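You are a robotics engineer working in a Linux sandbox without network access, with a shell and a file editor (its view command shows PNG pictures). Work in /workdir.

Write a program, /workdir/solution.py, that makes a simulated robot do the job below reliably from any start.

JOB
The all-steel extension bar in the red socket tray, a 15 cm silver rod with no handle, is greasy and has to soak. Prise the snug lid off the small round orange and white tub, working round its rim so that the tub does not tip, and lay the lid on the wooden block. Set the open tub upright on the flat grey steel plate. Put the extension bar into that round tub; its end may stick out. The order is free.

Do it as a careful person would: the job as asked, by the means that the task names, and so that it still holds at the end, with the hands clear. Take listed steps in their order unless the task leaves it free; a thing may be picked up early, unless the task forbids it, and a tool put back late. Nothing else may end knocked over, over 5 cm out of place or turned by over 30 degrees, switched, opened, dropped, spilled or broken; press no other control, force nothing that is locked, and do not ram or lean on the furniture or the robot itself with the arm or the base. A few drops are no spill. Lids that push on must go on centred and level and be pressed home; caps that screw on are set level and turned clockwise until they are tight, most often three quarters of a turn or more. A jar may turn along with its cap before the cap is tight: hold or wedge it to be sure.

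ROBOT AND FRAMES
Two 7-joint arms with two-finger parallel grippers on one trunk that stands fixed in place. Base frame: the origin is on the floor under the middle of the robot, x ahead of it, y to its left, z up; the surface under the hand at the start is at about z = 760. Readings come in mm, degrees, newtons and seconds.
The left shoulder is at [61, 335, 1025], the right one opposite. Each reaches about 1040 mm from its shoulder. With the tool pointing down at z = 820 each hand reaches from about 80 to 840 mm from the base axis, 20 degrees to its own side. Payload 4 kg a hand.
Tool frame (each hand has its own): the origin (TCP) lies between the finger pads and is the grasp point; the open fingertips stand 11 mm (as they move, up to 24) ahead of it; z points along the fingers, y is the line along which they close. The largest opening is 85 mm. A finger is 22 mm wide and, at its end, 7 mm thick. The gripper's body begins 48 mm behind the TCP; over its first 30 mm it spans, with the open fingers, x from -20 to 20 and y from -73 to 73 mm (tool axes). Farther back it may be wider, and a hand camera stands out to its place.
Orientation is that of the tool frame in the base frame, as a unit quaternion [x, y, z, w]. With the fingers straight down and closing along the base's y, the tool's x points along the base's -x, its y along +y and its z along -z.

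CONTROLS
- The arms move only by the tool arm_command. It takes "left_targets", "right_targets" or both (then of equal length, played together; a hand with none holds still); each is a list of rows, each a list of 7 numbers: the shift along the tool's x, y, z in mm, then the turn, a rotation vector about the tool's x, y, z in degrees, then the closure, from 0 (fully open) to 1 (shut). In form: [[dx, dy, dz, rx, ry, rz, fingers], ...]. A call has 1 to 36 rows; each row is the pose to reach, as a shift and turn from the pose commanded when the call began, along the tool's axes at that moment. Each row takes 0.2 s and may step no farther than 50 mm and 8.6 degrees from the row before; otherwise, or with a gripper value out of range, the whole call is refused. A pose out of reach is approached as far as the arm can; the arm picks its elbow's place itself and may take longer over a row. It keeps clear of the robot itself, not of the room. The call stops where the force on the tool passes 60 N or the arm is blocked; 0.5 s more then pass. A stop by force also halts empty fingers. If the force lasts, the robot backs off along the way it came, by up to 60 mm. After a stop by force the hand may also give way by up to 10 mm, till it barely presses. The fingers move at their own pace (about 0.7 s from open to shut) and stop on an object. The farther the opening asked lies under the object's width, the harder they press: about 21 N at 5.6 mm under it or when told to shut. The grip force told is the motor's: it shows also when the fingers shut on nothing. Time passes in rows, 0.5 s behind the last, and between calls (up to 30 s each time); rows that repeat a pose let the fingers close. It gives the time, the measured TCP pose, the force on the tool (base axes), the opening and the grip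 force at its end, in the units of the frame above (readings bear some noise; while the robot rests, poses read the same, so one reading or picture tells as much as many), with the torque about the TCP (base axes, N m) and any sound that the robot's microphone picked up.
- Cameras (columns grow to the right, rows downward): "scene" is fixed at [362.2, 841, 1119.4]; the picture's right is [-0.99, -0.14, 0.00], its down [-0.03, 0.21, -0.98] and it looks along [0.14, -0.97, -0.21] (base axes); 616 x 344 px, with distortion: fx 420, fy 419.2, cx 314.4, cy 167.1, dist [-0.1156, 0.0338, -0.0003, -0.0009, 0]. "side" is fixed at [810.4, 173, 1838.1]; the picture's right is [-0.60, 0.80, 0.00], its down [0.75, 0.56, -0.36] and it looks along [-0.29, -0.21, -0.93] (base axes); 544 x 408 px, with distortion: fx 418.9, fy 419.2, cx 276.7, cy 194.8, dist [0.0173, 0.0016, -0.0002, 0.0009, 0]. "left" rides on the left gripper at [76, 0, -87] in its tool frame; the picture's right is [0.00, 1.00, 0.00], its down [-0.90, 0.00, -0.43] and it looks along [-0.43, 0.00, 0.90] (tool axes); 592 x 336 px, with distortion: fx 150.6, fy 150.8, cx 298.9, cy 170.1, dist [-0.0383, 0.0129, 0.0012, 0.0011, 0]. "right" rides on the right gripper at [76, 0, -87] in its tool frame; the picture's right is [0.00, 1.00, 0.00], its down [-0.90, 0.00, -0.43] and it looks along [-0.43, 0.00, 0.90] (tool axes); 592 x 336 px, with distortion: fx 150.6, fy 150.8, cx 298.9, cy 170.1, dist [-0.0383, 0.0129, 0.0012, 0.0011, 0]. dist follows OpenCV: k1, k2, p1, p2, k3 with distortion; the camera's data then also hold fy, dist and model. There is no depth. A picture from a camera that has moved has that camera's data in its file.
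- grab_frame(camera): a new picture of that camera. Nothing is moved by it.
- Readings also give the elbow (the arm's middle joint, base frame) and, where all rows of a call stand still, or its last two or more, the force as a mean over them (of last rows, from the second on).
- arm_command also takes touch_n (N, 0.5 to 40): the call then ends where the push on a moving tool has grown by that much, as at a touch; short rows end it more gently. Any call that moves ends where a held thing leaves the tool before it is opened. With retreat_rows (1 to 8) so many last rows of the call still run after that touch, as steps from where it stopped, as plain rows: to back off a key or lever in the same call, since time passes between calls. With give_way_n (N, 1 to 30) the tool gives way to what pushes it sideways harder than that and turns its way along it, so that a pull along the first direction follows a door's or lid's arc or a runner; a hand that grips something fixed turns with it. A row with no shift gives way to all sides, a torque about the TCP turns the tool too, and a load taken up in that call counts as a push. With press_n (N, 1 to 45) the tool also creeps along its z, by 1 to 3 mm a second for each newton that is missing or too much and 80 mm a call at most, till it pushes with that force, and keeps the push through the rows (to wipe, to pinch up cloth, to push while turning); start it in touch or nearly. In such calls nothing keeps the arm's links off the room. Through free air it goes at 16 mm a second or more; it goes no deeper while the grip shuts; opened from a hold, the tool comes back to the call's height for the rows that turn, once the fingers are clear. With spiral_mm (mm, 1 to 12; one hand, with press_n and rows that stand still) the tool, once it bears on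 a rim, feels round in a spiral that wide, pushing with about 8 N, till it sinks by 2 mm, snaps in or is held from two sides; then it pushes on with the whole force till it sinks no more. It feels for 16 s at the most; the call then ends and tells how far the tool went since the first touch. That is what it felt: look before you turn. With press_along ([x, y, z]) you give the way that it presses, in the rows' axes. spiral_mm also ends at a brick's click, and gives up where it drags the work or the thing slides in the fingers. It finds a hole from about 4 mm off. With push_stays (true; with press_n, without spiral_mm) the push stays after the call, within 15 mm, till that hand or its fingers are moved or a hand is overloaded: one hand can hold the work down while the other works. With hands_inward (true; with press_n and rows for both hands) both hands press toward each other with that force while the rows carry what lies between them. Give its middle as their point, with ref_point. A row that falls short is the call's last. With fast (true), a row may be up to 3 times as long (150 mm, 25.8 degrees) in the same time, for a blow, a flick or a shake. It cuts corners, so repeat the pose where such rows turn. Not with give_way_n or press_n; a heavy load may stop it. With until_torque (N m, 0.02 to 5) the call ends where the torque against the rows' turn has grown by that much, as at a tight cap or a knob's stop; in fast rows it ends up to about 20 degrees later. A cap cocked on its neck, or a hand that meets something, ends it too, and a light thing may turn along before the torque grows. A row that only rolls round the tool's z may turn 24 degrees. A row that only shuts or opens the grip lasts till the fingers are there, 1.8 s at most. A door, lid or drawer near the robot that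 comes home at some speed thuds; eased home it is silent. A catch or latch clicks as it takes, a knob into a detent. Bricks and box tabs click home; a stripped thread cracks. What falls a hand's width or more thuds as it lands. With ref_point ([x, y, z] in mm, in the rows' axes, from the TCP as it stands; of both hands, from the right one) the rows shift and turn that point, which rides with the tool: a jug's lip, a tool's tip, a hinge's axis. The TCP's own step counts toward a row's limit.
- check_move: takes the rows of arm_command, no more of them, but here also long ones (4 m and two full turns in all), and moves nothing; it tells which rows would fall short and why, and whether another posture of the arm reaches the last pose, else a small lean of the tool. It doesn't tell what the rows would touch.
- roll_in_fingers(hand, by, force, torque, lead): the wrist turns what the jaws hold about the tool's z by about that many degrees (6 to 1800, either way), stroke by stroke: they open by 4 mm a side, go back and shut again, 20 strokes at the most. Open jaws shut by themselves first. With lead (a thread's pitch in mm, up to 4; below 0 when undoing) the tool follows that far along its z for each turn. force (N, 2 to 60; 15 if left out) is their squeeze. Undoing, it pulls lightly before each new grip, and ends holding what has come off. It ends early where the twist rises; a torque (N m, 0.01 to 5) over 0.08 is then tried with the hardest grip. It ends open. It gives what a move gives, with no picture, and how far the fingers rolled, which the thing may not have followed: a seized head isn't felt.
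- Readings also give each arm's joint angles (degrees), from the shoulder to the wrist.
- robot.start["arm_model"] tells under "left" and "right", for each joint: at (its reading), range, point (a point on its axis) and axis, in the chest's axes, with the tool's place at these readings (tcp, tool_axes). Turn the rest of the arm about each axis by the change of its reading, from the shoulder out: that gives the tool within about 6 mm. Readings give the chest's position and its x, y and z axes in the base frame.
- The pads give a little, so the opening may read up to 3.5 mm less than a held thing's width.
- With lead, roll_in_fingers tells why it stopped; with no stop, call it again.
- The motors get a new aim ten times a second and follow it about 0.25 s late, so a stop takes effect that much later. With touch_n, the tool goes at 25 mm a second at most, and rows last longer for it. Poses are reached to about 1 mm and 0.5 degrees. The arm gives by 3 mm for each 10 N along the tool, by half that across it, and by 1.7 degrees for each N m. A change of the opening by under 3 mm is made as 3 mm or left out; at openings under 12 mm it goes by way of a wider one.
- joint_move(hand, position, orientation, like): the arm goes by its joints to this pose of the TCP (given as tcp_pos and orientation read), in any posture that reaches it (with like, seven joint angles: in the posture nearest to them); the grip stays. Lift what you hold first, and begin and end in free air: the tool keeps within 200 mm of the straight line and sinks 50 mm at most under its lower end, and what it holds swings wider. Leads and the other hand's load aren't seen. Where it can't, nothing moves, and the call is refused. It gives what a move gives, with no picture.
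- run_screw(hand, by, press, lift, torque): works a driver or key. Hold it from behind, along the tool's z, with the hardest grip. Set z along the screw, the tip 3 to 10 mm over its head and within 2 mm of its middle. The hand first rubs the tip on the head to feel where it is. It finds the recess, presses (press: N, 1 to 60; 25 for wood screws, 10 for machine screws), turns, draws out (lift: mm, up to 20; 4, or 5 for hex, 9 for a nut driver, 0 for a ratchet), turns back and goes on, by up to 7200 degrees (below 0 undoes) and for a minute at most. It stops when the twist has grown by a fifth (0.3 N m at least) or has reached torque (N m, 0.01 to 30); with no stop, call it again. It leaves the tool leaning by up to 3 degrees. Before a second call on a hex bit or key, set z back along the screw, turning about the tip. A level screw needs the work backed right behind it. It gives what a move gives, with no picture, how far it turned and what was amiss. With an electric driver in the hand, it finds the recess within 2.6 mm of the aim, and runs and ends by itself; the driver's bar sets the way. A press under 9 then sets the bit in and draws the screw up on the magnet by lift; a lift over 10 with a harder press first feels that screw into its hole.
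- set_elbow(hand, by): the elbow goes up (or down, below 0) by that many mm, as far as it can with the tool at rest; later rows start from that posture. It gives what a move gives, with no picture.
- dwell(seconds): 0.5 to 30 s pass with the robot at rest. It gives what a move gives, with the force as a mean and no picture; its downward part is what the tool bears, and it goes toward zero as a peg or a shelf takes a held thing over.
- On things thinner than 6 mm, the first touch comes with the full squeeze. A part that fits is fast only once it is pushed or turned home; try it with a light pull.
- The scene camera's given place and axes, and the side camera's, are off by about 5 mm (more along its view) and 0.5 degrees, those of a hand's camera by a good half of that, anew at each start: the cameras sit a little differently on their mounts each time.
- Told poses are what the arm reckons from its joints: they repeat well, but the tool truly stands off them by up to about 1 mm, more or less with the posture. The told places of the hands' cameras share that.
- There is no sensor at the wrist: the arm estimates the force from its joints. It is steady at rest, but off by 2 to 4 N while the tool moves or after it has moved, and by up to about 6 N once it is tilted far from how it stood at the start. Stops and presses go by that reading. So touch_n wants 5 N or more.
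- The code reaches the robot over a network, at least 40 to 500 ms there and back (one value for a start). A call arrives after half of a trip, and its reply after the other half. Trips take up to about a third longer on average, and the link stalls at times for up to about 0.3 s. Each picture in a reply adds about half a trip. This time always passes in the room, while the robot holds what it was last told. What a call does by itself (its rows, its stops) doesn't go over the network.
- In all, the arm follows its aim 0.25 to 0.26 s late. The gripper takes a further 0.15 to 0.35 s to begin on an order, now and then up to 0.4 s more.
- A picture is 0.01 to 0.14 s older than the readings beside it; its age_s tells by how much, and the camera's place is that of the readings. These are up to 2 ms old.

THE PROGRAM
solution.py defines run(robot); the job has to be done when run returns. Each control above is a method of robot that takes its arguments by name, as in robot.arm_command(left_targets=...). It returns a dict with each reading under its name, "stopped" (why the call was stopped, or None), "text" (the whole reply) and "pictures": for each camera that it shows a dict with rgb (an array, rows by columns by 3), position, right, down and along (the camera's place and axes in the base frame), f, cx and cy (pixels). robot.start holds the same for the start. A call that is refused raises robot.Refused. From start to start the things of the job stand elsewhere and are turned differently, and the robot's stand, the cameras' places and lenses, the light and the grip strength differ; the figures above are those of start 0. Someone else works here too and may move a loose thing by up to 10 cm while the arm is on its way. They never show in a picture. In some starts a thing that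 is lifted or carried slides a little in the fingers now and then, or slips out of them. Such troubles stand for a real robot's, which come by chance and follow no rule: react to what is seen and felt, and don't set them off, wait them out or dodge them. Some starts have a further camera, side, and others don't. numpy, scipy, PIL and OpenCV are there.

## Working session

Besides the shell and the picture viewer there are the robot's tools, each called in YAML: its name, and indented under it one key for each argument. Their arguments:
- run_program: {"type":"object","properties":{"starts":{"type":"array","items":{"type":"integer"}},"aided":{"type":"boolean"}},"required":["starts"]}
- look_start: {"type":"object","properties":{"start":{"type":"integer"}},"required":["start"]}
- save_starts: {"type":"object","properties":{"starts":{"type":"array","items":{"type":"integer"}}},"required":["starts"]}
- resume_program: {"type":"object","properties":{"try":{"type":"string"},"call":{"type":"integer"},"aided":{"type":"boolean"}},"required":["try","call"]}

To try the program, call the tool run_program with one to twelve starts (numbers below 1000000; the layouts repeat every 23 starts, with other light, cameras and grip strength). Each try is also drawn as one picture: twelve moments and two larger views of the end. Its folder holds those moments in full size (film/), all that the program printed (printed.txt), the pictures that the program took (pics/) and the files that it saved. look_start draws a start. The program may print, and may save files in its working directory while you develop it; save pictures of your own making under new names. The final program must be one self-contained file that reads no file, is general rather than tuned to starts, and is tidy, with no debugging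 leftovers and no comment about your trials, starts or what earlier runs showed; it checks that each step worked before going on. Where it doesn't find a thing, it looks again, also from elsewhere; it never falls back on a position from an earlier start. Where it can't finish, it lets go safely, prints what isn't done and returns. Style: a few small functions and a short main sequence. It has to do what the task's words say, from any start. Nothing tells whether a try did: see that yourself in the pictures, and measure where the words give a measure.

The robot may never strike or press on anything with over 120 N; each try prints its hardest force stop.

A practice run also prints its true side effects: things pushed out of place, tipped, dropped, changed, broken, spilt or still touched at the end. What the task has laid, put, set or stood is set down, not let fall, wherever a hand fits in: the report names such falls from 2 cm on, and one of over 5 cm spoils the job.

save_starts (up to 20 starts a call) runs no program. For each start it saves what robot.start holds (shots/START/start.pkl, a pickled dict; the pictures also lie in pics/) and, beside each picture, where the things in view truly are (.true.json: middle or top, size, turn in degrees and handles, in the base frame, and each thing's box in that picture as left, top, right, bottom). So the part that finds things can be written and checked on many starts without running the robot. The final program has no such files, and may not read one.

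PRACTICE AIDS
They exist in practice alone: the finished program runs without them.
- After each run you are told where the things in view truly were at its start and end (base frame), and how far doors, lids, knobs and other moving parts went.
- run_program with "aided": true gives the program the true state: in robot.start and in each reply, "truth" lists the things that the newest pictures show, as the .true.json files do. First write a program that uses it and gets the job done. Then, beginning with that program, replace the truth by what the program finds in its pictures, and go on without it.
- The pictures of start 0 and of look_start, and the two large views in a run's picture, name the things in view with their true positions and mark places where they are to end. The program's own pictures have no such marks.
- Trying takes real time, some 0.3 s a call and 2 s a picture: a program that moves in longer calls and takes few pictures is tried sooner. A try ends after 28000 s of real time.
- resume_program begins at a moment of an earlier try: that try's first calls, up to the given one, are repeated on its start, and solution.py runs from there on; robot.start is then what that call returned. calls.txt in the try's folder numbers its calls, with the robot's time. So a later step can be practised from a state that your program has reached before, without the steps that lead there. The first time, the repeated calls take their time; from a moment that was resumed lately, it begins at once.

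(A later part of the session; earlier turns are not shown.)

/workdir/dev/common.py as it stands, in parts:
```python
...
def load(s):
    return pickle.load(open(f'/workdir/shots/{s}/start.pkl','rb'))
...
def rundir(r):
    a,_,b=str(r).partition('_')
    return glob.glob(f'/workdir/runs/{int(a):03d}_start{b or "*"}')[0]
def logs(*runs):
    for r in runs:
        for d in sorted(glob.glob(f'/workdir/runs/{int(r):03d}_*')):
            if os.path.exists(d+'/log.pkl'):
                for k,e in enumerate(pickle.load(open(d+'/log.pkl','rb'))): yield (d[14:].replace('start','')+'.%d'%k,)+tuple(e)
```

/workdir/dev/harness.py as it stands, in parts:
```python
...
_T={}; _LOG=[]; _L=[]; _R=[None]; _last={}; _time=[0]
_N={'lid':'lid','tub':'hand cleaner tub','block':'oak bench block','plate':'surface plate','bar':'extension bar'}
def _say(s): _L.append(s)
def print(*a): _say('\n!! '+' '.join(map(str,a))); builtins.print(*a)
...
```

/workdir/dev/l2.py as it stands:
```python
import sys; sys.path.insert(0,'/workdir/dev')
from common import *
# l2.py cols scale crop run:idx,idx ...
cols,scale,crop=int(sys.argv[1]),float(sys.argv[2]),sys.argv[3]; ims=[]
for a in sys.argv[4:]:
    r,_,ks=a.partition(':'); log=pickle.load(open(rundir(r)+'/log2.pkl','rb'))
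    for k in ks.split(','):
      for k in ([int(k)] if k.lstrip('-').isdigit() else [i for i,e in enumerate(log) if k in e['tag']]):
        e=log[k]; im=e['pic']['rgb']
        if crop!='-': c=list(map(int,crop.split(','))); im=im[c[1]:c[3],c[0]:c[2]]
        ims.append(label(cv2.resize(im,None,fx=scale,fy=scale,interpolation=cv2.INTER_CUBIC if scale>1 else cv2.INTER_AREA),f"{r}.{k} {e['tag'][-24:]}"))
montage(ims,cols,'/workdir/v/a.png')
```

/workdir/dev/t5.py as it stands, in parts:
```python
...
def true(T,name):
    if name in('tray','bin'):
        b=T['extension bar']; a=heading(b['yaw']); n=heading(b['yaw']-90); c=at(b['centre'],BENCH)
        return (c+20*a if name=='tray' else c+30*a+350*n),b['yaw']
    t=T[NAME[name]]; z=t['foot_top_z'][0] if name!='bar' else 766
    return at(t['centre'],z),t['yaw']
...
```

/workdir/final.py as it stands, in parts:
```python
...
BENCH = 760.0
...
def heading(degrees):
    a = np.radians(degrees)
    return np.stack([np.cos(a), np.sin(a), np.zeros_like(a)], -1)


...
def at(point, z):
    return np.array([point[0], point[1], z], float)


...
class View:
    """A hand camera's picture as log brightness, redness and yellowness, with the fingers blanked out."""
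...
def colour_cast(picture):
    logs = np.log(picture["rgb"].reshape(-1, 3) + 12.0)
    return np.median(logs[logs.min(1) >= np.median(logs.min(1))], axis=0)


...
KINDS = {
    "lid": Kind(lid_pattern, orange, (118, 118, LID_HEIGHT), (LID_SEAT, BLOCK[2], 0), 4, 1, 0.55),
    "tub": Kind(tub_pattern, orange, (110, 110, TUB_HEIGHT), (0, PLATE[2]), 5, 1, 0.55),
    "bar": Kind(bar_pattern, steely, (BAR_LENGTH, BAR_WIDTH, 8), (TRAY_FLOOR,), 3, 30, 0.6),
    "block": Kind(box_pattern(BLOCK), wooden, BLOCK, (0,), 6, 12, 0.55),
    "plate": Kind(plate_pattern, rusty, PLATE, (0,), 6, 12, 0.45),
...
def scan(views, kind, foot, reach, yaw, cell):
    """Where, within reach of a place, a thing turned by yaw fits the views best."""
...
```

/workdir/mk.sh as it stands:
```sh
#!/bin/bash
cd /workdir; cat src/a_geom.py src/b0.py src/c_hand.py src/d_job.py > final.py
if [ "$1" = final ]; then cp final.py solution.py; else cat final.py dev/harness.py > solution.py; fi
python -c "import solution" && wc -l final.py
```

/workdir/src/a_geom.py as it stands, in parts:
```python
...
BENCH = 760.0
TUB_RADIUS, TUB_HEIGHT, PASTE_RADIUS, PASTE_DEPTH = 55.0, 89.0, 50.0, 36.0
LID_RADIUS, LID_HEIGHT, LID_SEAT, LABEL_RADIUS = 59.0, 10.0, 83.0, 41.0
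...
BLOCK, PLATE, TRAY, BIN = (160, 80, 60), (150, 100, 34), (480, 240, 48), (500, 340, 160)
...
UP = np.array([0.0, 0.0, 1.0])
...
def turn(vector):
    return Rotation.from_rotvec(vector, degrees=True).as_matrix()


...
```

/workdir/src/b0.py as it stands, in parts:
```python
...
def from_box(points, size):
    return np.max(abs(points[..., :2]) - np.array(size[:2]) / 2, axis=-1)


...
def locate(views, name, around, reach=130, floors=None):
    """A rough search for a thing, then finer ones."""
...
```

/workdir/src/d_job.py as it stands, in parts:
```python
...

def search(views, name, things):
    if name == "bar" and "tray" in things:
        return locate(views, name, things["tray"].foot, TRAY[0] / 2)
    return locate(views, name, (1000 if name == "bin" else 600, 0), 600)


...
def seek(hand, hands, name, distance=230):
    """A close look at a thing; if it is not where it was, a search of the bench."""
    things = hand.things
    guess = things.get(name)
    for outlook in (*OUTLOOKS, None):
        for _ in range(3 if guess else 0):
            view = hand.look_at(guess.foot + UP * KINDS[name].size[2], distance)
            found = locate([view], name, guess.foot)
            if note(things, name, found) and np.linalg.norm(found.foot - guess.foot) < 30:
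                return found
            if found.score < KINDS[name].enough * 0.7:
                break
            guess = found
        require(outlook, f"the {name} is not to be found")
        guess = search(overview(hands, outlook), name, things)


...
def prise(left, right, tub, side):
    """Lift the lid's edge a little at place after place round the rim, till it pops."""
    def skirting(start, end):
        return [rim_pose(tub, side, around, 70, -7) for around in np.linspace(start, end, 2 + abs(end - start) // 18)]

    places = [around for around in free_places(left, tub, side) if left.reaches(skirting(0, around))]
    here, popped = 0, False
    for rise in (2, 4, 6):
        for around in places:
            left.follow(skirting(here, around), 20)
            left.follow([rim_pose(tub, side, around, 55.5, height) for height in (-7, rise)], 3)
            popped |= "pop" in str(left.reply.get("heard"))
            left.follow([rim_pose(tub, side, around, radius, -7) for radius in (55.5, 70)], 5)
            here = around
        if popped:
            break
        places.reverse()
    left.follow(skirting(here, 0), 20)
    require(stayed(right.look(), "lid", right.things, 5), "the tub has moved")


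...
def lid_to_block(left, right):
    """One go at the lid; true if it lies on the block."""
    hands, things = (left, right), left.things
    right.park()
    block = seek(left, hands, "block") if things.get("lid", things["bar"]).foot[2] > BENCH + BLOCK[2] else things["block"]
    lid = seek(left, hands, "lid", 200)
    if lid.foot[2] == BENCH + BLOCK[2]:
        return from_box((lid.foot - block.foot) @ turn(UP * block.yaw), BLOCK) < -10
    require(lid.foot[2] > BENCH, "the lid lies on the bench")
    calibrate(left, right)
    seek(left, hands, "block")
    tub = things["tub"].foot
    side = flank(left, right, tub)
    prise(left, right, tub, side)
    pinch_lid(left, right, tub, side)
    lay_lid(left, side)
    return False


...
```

View /workdir/v/a.png

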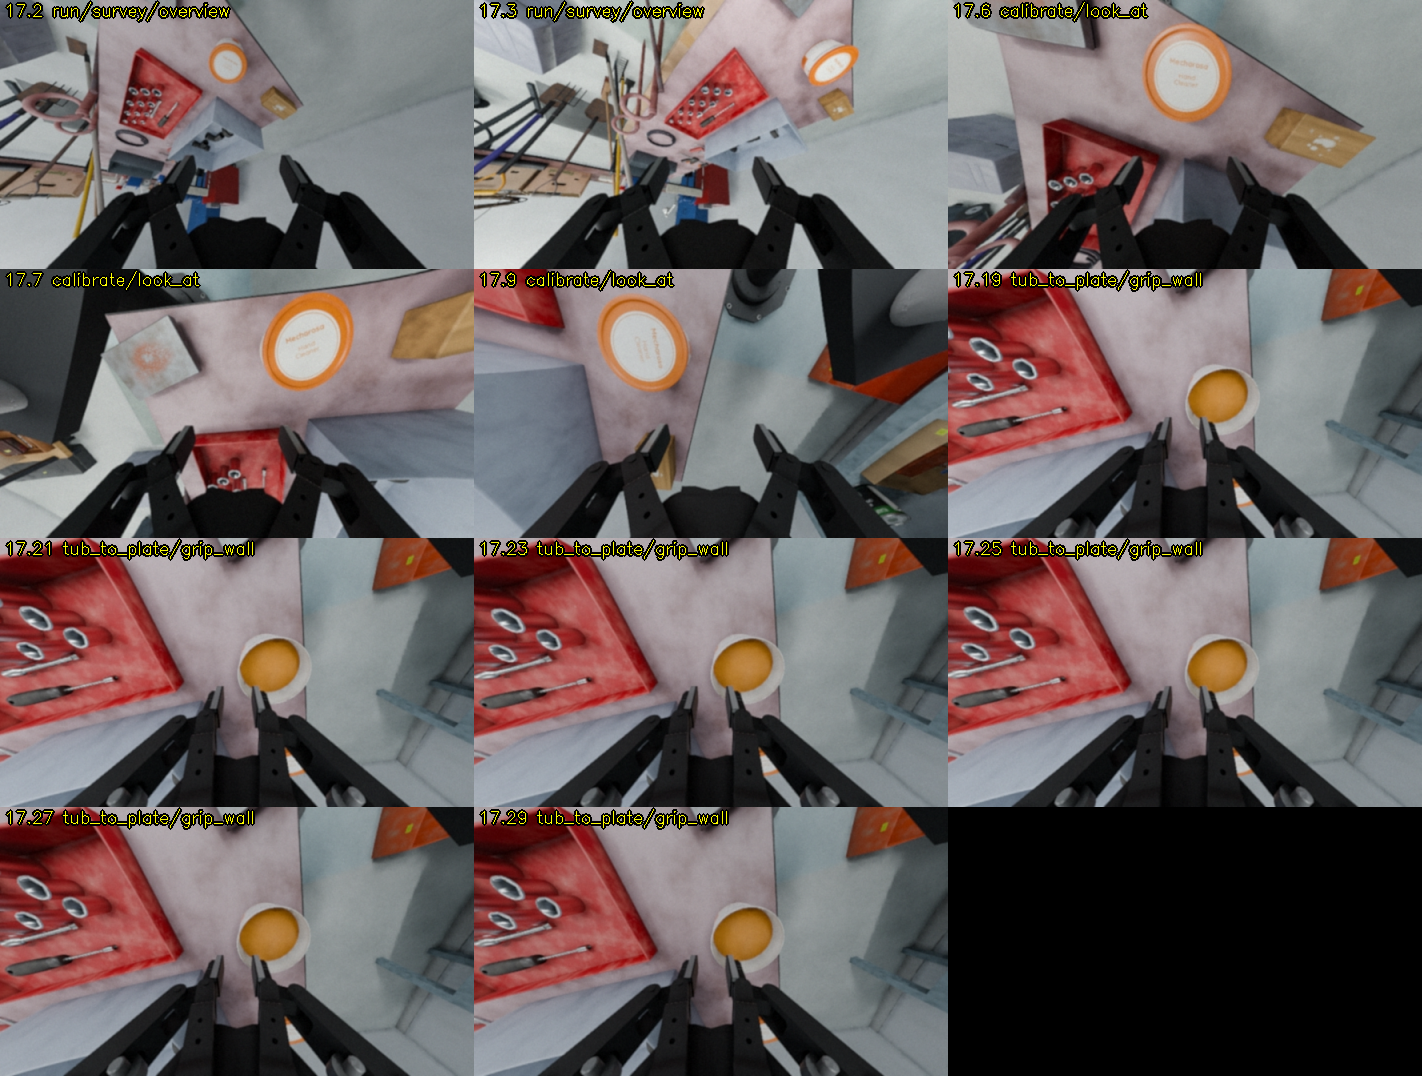

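```bash
cd /workdir/dev && cat > pv.py <<'EOF'
from common import *
import sys,time,collections,types
exec(open('/workdir/final.py').read())
NAME={'lid':'lid','tub':'hand cleaner tub','block':'oak bench block','plate':'surface plate','bar':'extension bar'}
def mkview(e):
    v=View(e['pic'],types.SimpleNamespace(axes=e['axes'],pos=e['pos'],opening=e['opening'],cast=e['cast'],mount=e['mount'],name=e['name'])); v.e=e
    return v
def entries(*runs):
    for r in runs:
        for d in ([rundir(r)] if '_' in str(r) else sorted(glob.glob(f'/workdir/runs/{int(r):03d}_*'))):
            n=d[15:].replace('start','')
            if os.path.exists(d+'/log2.pkl'):
                for k,e in enumerate(pickle.load(open(d+'/log2.pkl','rb'))): yield '%s.%d'%(n,k),e
            elif os.path.exists(d+'/log.pkl'):
                casts={}
                for k,(tag,pic,T,seen,tcp) in enumerate(pickle.load(open(d+'/log.pkl','rb'))):
                    key=round(pic['f'],2),round(pic['cx'],2)
                    if key not in casts: casts[key]=colour_cast(pic)
                    yield '%s.%d'%(n,k),dict(pic=pic,axes=pic['tool'],pos=tcp,opening=pic['opening'],cast=casts[key],mount=np.zeros(3),name='',T=T,tag=tag)
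def true(T,name):
    if name in('tray','bin'):
        b=T['extension bar']; a=heading(b['yaw']); n=heading(b['yaw']-90); c=at(b['centre'],BENCH)
        return (c+20*a if name=='tray' else c+30*a+350*n),b['yaw']
    t=T[NAME[name]]; return at(t['centre'],t['foot_top_z'][0]),t['yaw']
EOF
cat > t7.py <<'EOF'
from pv import *
import pv
G=collections.defaultdict(list)
for n,e in entries(10,15,16):
    if e['tag'] in('open tub','over wall','tub check'): G[n.split('.')[0]].append((mkview(e),true(e['T'],'tub')[0]))
for n,g in G.items():
    out=[]
    for R in (46,48,50,52):
        row=[]
        for D in range(8,44,4):
            pv.PASTE_RADIUS,pv.PASTE_DEPTH=R,D
            row.append((np.mean([scan([v],KINDS['tub'],c,14,0,1.25).score for v,c in g]),D))
        out.append('R%d D%d %.3f'%(R,max(row)[1],max(row)[0]))
    print(n,' | '.join(out))
EOF
python t7.py
```

```text
10_0 R46 D12 0.911 | R48 D20 0.918 | R50 D28 0.936 | R52 D36 0.935
15_1 R46 D8 0.914 | R48 D16 0.918 | R50 D24 0.934 | R52 D28 0.936
15_10 R46 D8 0.897 | R48 D16 0.898 | R50 D24 0.914 | R52 D28 0.924
15_7 R46 D12 0.911 | R48 D20 0.917 | R50 D24 0.930 | R52 D32 0.940
16_24 R46 D8 0.908 | R48 D16 0.910 | R50 D24 0.926 | R52 D28 0.933
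16_30 R46 D8 0.917 | R48 D12 0.920 | R50 D20 0.933 | R52 D28 0.937
16_47 R46 D8 0.902 | R48 D12 0.906 | R50 D20 0.918 | R52 D28 0.923
16_53 R46 D12 0.921 | R48 D20 0.925 | R50 D28 0.942 | R52 D32 0.946
16_70 R46 D8 0.926 | R48 D16 0.929 | R50 D24 0.946 | R52 D28 0.948
16_76 R46 D8 0.905 | R48 D16 0.908 | R50 D24 0.926 | R52 D28 0.936
```

```bash
cd /workdir && python - <<'EOF'
import re
def sub(f,a,b):
    s=open(f).read(); assert s.count(a)==1,(a,s.count(a)); open(f,'w').write(s.replace(a,b))
sub('src/a_geom.py','55.0, 89.0, 50.0, 36.0','55.0, 89.0, 52.0, 31.0')
sub('src/d_job.py','''            found = locate([view], name, guess.foot)
''','''            floors = [PLATE[2] * over(guess, things, "plate")] if name == "tub" else None
            found = locate([view], name, guess.foot, floors=floors)
''')
sub('src/d_job.py','''def search(views''','''def over(thing, things, name, margin=0):
    """Whether a thing's middle is over the named one, by a margin."""
    return from_box((thing.foot - things[name].foot) @ turn(UP * things[name].yaw), KINDS[name].size) < -margin


def search(views''')
sub('src/d_job.py','''from_box((lid.foot - block.foot) @ turn(UP * block.yaw), BLOCK) < -10''','''over(lid, things, "block", 10)''')
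sub('src/d_job.py','''    block = seek(left, hands, "block") if things.get("lid", things["bar"]).foot[2] > BENCH + BLOCK[2] else things["block"]
''','')
sub('src/d_job.py','''right.things, 5), "the tub has moved")''','''right.things, 8), "the tub has moved")''')
EOF
cat > dev/sub.py <<'EOF'
def sub(f,a,b):
    f='/workdir/src/'+{'a':'a_geom','b':'b0','c':'c_hand','d':'d_job'}[f]+'.py' if len(f)==1 else f
    s=open(f).read(); assert s.count(a)==1,(a,s.count(a)); open(f,'w').write(s.replace(a,b))
EOF
./mk.sh
```

```text
794 final.py
```

run_program:
  starts: [2,3,10]
  aided: true

```text
start 2: the program ran to its end; ended at 417 s after 381 calls; force stops 0; side effects: none; picture: runs/018_start2/film.png
truly, at the start (base frame, mm): lid middle [304.0, -48.0, 848.0], turned 106.0 degrees; oak bench block middle [320.0, 288.0, 790.0], turned 28.0 degrees; hand cleaner tub middle [304.0, -48.0, 805.0], turned 106.0 degrees; surface plate middle [333.0, -267.0, 777.0], turned -86.0 degrees; extension bar middle [790.0, -130.0, 773.0], turned -180.0 degrees; castor wheel middle [610.0, 220.0, 816.0], turned 89.0 degrees; drive socket middle [640.0, -153.0, 786.0], turned 90.0 degrees; grey tub middle [760.0, 220.0, 840.0], turned 90.0 degrees
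truly, at the end (base frame, mm): lid middle [319.0, 290.0, 825.0], turned 142.0 degrees; oak bench block middle [320.0, 288.0, 790.0], turned 28.0 degrees; hand cleaner tub middle [304.0, -40.0, 805.0], turned 117.0 degrees; surface plate middle [333.0, -267.0, 777.0], turned -86.0 degrees; extension bar middle [790.0, -130.0, 773.0], turned -180.0 degrees; castor wheel middle [610.0, 220.0, 816.0], turned 89.0 degrees
Setback: the left hand was stopped (out of reach)
Setback: the left hand was stopped (out of reach)
Setback: the left hand was stopped (out of reach)
Setback: the left hand was stopped (out of reach)
Setback: the left hand was stopped (out of reach)
Setback: the left hand was stopped (out of reach)
Not done: the tub on the plate, the bar in the tub

start 3: the program ran to its end; ended at 496 s after 268 calls; force stops 0; side effects: none; picture: runs/018_start3/film.png
truly, at the start (base frame, mm): lid middle [610.0, 249.0, 848.0], turned -146.0 degrees; oak bench block middle [704.0, 399.0, 790.0], turned 52.0 degrees; hand cleaner tub middle [610.0, 249.0, 805.0], turned -146.0 degrees; surface plate middle [335.0, -6.0, 777.0], turned -11.0 degrees; extension bar middle [749.0, -226.0, 773.0], turned 135.0 degrees; drive socket middle [627.0, -137.0, 786.0], turned 45.0 degrees; drive socket middle [623.0, -183.0, 786.0], turned 45.0 degrees; drive socket middle [619.0, -230.0, 786.0], turned 45.0 degrees; drive socket middle [691.0, -200.0, 785.0], turned 45.0 degrees; drive socket middle [687.0, -247.0, 785.0], turned 45.0 degrees
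truly, at the end (base frame, mm): lid middle [702.0, 399.0, 825.0], turned -96.0 degrees; oak bench block middle [704.0, 399.0, 790.0], turned 52.0 degrees; hand cleaner tub middle [606.0, 252.0, 805.0], turned -142.0 degrees; surface plate middle [335.0, -6.0, 777.0], turned -11.0 degrees; extension bar middle [749.0, -226.0, 773.0], turned 135.0 degrees; drive socket middle [619.0, -230.0, 786.0], turned 45.0 degrees; drive socket middle [623.0, -183.0, 786.0], turned 45.0 degrees
Setback: the plate is not where it was
Setback: the plate is not where it was
Setback: the plate is not where it was
Setback: the plate is not where it was
Setback: the left hand was stopped (out of reach)
Setback: the plate is not where it was
Not done: the tub on the plate, the bar in the tub

start 10: the program ran to its end; ended at 537 s after 342 calls; force stops 0; side effects: none; picture: runs/018_start10/film.png
truly, at the start (base frame, mm): lid middle [561.0, 149.0, 848.0], turned -175.0 degrees; oak bench block middle [738.0, 238.0, 790.0], turned 134.0 degrees; hand cleaner tub middle [561.0, 149.0, 805.0], turned -175.0 degrees; surface plate middle [423.0, -26.0, 777.0], turned -32.0 degrees; extension bar middle [785.0, -262.0, 773.0], turned 135.0 degrees; drive socket middle [663.0, -172.0, 786.0], turned 45.0 degrees; drive socket middle [658.0, -219.0, 786.0], turned 45.0 degrees; drive socket middle [654.0, -265.0, 786.0], turned 45.0 degrees; drive socket middle [726.0, -236.0, 785.0], turned 45.0 degrees; drive socket middle [722.0, -282.0, 785.0], turned 45.0 degrees
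truly, at the end (base frame, mm): lid middle [745.0, 240.0, 825.0], turned 178.0 degrees; oak bench block middle [738.0, 238.0, 790.0], turned 134.0 degrees; hand cleaner tub middle [635.0, 175.0, 805.0], turned -169.0 degrees; surface plate middle [423.0, -26.0, 777.0], turned -32.0 degrees; extension bar middle [785.0, -262.0, 773.0], turned 135.0 degrees; drive socket middle [654.0, -265.0, 786.0], turned 45.0 degrees
Setback: the left hand cannot reach the block
Setback: the plate is not where it was
Setback: the left hand was stopped (out of reach)
Setback: the plate is not where it was
Setback: the left hand was stopped (out of reach)
Setback: the tub has moved
Setback: the plate is not where it was
Not done: the tub on the plate, the bar in the tub
```

```bash
cd /workdir && for d in runs/018_*; do echo "== $d"; head -c 1800 $d/lines.txt; done
```

```text
== runs/018_start10
lid3:0.80(-5,-5^83) block3:0.89(-5,-7) plate3:0.71(-3,-8) tray3:0.85(-2,0) bin3:0.69(4,3) bar3:0.60(4,-7) lid4:0.84(-2,-3^83) 
<calibrate #11 21s> lid5:0.84(-1,-2^83) lid6:0.91(-3,-3^83) lid7:0.82(-2,-3^83) lid8:0.88(0,-1^83) lid9:0.84(2,1^83) lid10:0.86(0,3^83) cal err [-0.8  0.1] L[-0.8  3.2 -4.2] R[ 0.8  2.2 -2.6] block11:0.91(0,0) 
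<flank #36 56s> lid12:0.90(0,0^83) side 100 
<prise #45 72s> [heard pop] {lid 561,149,851 t3} {lid 561,149,849 t0} {lid 560,149,851 t3} {lid 560,149,849 t0} {lid 560,149,852 t4} {lid 560,149,849 t0} {lid 560,149,852 t4} {lid 560,149,849 t0} {lid 560,149,852 t3} {lid 560,149,849 t0} {lid 561,149,851 t3} {lid 560,149,849 t0} {lid 561,149,852 t5} {lid 561,149,849 t0} lid13:0.77(-1,2^83) 
<pinch_lid #97 162s> {lid 561,148,861 t14} {lid 561,146,886 t20} op 9.1 
<lay_lid #104 178s> 
!! Setback: the left hand cannot reach the block {lid 560,148,889 t19} {lid 560,148,862 t16} {lid 560,148,858 t11} {lid 560,150,849 t0} lid15:0.81(-3,-2^83) lid16:0.93(0,1^83) 
<calibrate #119 199s> lid17:0.91(1,0^83) lid18:0.94(0,1^83) lid19:0.85(0,1^83) lid20:0.91(0,1^83) lid21:0.86(0,1^83) lid22:0.93(0,1^83) cal err [-0.1  1. ] L[-0.9  3.2 -3.3] R[ 1.2  2.6 -1.5] block23:0.91(0,0) 
<flank #144 247s> lid24:0.89(-1,1^83) side 100 
<prise #153 262s> {lid 560,151,851 t3} {lid 560,151,849 t0} {lid 560,151,851 t3} {lid 560,151,849 t0} {lid 560,151,852 t3} {lid 560,151,849 t0} {lid 560,151,851 t3} {lid 560,151,849 t0} {lid 560,151,852 t4} {lid 560,151,849 t0} {lid 560,151,851 t3} {lid 560,151,849 t0} {lid 560,151,852 t3} {lid 560,151,849 t0} {lid 560,151,851 t3} {lid 560,151,849 t0} {lid 560,151,853 t5} {lid 560,151,849 t0} lid25:0.79(-2,1^83) 
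<pinch_lid #205 351s> {lid 561,150,861 t14} {lid 561,148,886 t21} op 9.1 
<lay_lid #212 368s> {lid 746,270,875 t19} block26:0.8== runs/018_start2
lid3:0.72(0,-1^83) block3:0.90(0,-3) plate3:0.61(-1,-1) tray3:0.80(-7,2) bin3:0.81(2,3) bar3:0.71(2,-1) lid4:0.87(1,1^83) 
<calibrate #11 24s> lid5:0.81(-1,0^83) lid6:0.82(-3,-2^83) lid7:0.83(1,1^83) lid8:0.82(-2,3^83) lid9:0.85(-1,2^83) lid10:0.85(-2,1^83) cal err [-0.6  0.7] L[ 1.3 -0.2 -3.7] R[ 0.5  0.7 -4.6] block11:0.92(-1,1) 
<flank #37 60s> lid12:0.93(-2,0^83) side 80 
<prise #46 78s> [heard pop] lid13:0.77(-1,1^83) 
<pinch_lid #60 98s> {lid 304,-48,861 t14} {lid 304,-51,886 t20} op 9.2 
<lay_lid #67 114s> {lid 316,297,877 t19} block14:0.83(0,2) {lid 316,296,842 t19} {lid 317,294,825 t0} {lid 319,290,825 t0} lid15:0.80(-1,1^60) 
<tub_to_plate #79 139s> tub16:0.94(0,0^0) plate17:0.68(-1,1) 
<grip_wall #90 156s> tub18:0.90(0,0^0) op 5.2 {tub 300,-44,811 t6} {tub 332,-265,865 t5} 
!! Setback: the left hand was stopped (out of reach) {tub 302,-45,831 t4} {tub 304,-47,806 t2} 
<tub_to_plate #105 181s> tub20:0.33(68,357^0) tub21:0.41(55,357^0) tub22:0.40(55,356^0) tub23:0.40(55,356^0) tub25:0.71(8,2^34) tub26:0.95(0,0^0) tub27:0.94(0,0^0) plate28:0.68(-1,1) 
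<grip_wall #199 235s> tub29:0.92(-1,1^0) op 5.2 {tub 306,-52,811 t6} {tub 332,-266,847 t4} 
!! Setback: the left hand was stopped (out of reach) {tub 305,-52,835 t5} {tub 304,-51,806 t2} 
<tub_to_plate #212 259s> {tub 304,-42,805 t0} 
!! Setback: the left hand was stopped (out of reach) 
<tub_to_plate #216 268s> tub31:0.31(69,352^0) tub32:0.41(54,351^0) tub33:0.40(55,351^0) tub34:0.40(55,351^0) tub36:0.75(7,1^34) tub37:0.95(-1,0^0) tub38:0.94(0,0^0) plate39:0.66(-1,1) 
<grip_wall #256 298s> tub40:0.93(-1,1^0) op 5.2 {tub 305,-47,811 t6} {tub 334,-271,855 t5} plate41:0.30(-60,-51) {tub 329,-265,841 t3} 
!! Setback: the left hand was stopped (out of reach) {tub 306,-46,841 t6} {tub 305,-45,806 t2} 
<tub_to_plate #272== runs/018_start3
lid3:0.75(-5,-4^83) block3:0.75(-2,-1) plate3:0.57(-4,-8) tray3:0.80(-4,-2) bin3:0.74(-2,-1) bar3:0.71(0,-10) lid4:0.93(-2,0^83) 
<calibrate #11 27s> lid5:0.82(-2,-2^83) lid6:0.84(-3,-2^83) lid7:0.91(-2,0^83) lid8:0.92(-1,-2^83) lid9:0.89(1,-2^83) lid10:0.92(2,0^83) cal err [-0.3  0.1] L[-2.1  0.3  0.6] R[-0.3  2.6 -2.5] block11:0.93(0,0) 
<flank #40 81s> lid12:0.87(-2,0^83) side 90 
<prise #49 101s> [heard pop] {lid 610,249,851 t2} lid13:0.73(-1,1^83) 
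<pinch_lid #81 162s> {lid 609,247,861 t14} {lid 609,246,885 t21} op 9.2 
<lay_lid #88 181s> {lid 698,403,874 t20} block14:0.82(0,2) {lid 698,403,842 t19} {lid 700,401,825 t0} lid15:0.79(0,1^60) 
<tub_to_plate #99 205s> tub16:0.95(-1,0^0) plate17:0.69(1,-1) 
<grip_wall #105 213s> tub18:0.91(-1,2^0) op 5.2 {tub 611,246,811 t6} {tub 337,-8,859 t5} plate19:0.25(-96,2) plate20:0.25(-98,1) {tub 338,-7,856 t5} plate21:0.25(-97,1) 
!! Setback: the plate is not where it was {tub 608,250,833 t3} {tub 608,250,806 t2} 
<tub_to_plate #128 257s> tub23:0.92(-1,-1^0) tub24:0.94(-1,0^0) plate25:0.67(0,0) 
<grip_wall #140 274s> tub26:0.90(-1,2^0) op 5.2 {tub 610,247,812 t5} {tub 336,-7,860 t5} plate27:0.25(-97,0) {tub 337,-7,857 t5} plate28:0.25(-97,1) plate29:0.24(-97,0) 
!! Setback: the plate is not where it was {tub 608,251,833 t3} {tub 608,251,807 t2} 
<tub_to_plate #160 308s> tub31:0.92(-1,-1^0) tub32:0.94(0,0^0) plate33:0.67(0,0) 
<grip_wall #174 328s> tub34:0.91(-1,2^0) op 4.8 {tub 609,248,812 t5} {tub 338,-7,857 t5} plate35:0.25(-95,1) plate36:0.24(-97,-1) plate37:0.24(-97,0) 
!! Setback: the plate is not where it was {tub 609,250,833 t3} {tub 609,250,806 t2} 
<tub_to_plate #194 363s> tub39:0.92(-2,-1^0) tub40:0.94(-1,0^0) plate41:0.67(0,-1) 
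<grip_wall #208 383s> tub42:0.92(-1,1^0) op 4.8 {tub 610,247,812 t5} {tub 338,-8,859 t5} 
```

```bash
cd /workdir && sed -n 1,12p runs/018_start2/short.txt | cut -c1-170; sed -n 97,104p runs/018_start2/calls.txt | cut -c1-200;  echo; awk '$1>=104 && $1<=112' runs/018_start10/short.txt | cut -c1-220; python dev/l2.py 3 0.8 - 18_3:19 18_2:41 18_10:tub_to_plate 18_10:flank,prise
```

```text
83 left hand would fall short: row 2, 3, 4 (row 2: joint 6, 7 at its end (1 is at the shoulder); short by 98.0 mm and 0.0 degrees; no clear posture reaches the last pose 
84 left hand would fall short: row 2, 3, 4, 5, 6, 7, 8, 12, 13, 14 (row 2: joint 6, 7 at its end (1 is at the shoulder); short by 18.0 mm and 27.0 degrees; no clear postu
85 left hand would fall short: row 2, 3, 4 (row 2: joint 6, 7 at its end (1 is at the shoulder); short by 79.0 mm and 21.0 degrees; another posture of the arm reaches the
92 left hand would fall short: row 7, 8 (row 7: the arm would meet the other arm; short by 65.0 mm and 0.0 degrees; no clear posture reaches the last pose from here; it d
93 left hand would fall short: row 12, 13, 14, 15, 16, 17, 18 (row 12: joint 6, 7 at its end (1 is at the shoulder); short by 2.0 mm and 9.0 degrees; no clear posture rea
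127 left hand would fall short: row 2, 3, 4 (row 2: joint 1 at its end (1 is at the shoulder); short by 8.0 mm and 0.0 degrees; another posture of the arm reaches the las
128 left hand would fall short: row 7, 8, 9, 10, 11, 12, 13, 14 (row 7: joint 1 at its end (1 is at the shoulder); short by 4.0 mm and 4.0 degrees; another posture of the
129 left hand would fall short: row 2, 3, 4 (row 2: joint 1 at its end (1 is at the shoulder); short by 49.0 mm and 7.0 degrees; another posture of the arm reaches the la
130 left hand would fall short: row 6, 7, 8, 9, 10, 11, 12, 13, 14 (row 6: joint 1 at its end (1 is at the shoulder); short by 28.0 mm and 26.0 degrees; another posture o
131 left hand would fall short: row 3, 4 (row 3: joint 1 at its end (1 is at the shoulder); short by 42.0 mm and 7.0 degrees; another posture of the arm reaches the last 
132 left hand would fall short: row 4, 5, 6, 7, 8, 9, 10, 11, 12, 13, 14 (row 4: joint 6, 7 at its end (1 is at the shoulder); short by 3.0 mm and 5.0 degrees; another po
133 left hand would fall short: row 3, 4, 5, 6 (row 3: joint 1 at its end (1 is at the shoulder); short by 65.0 mm and 16.0 degrees; another posture of the arm reaches th
97 164.8 s arm_command
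98 166.3 s arm_command
99 168.2 s arm_command
100 168.3 s check_move
101 172.8 s arm_command
102 172.9 s check_move
103 176.6 s arm_command
104 178.5 s arm_command
```

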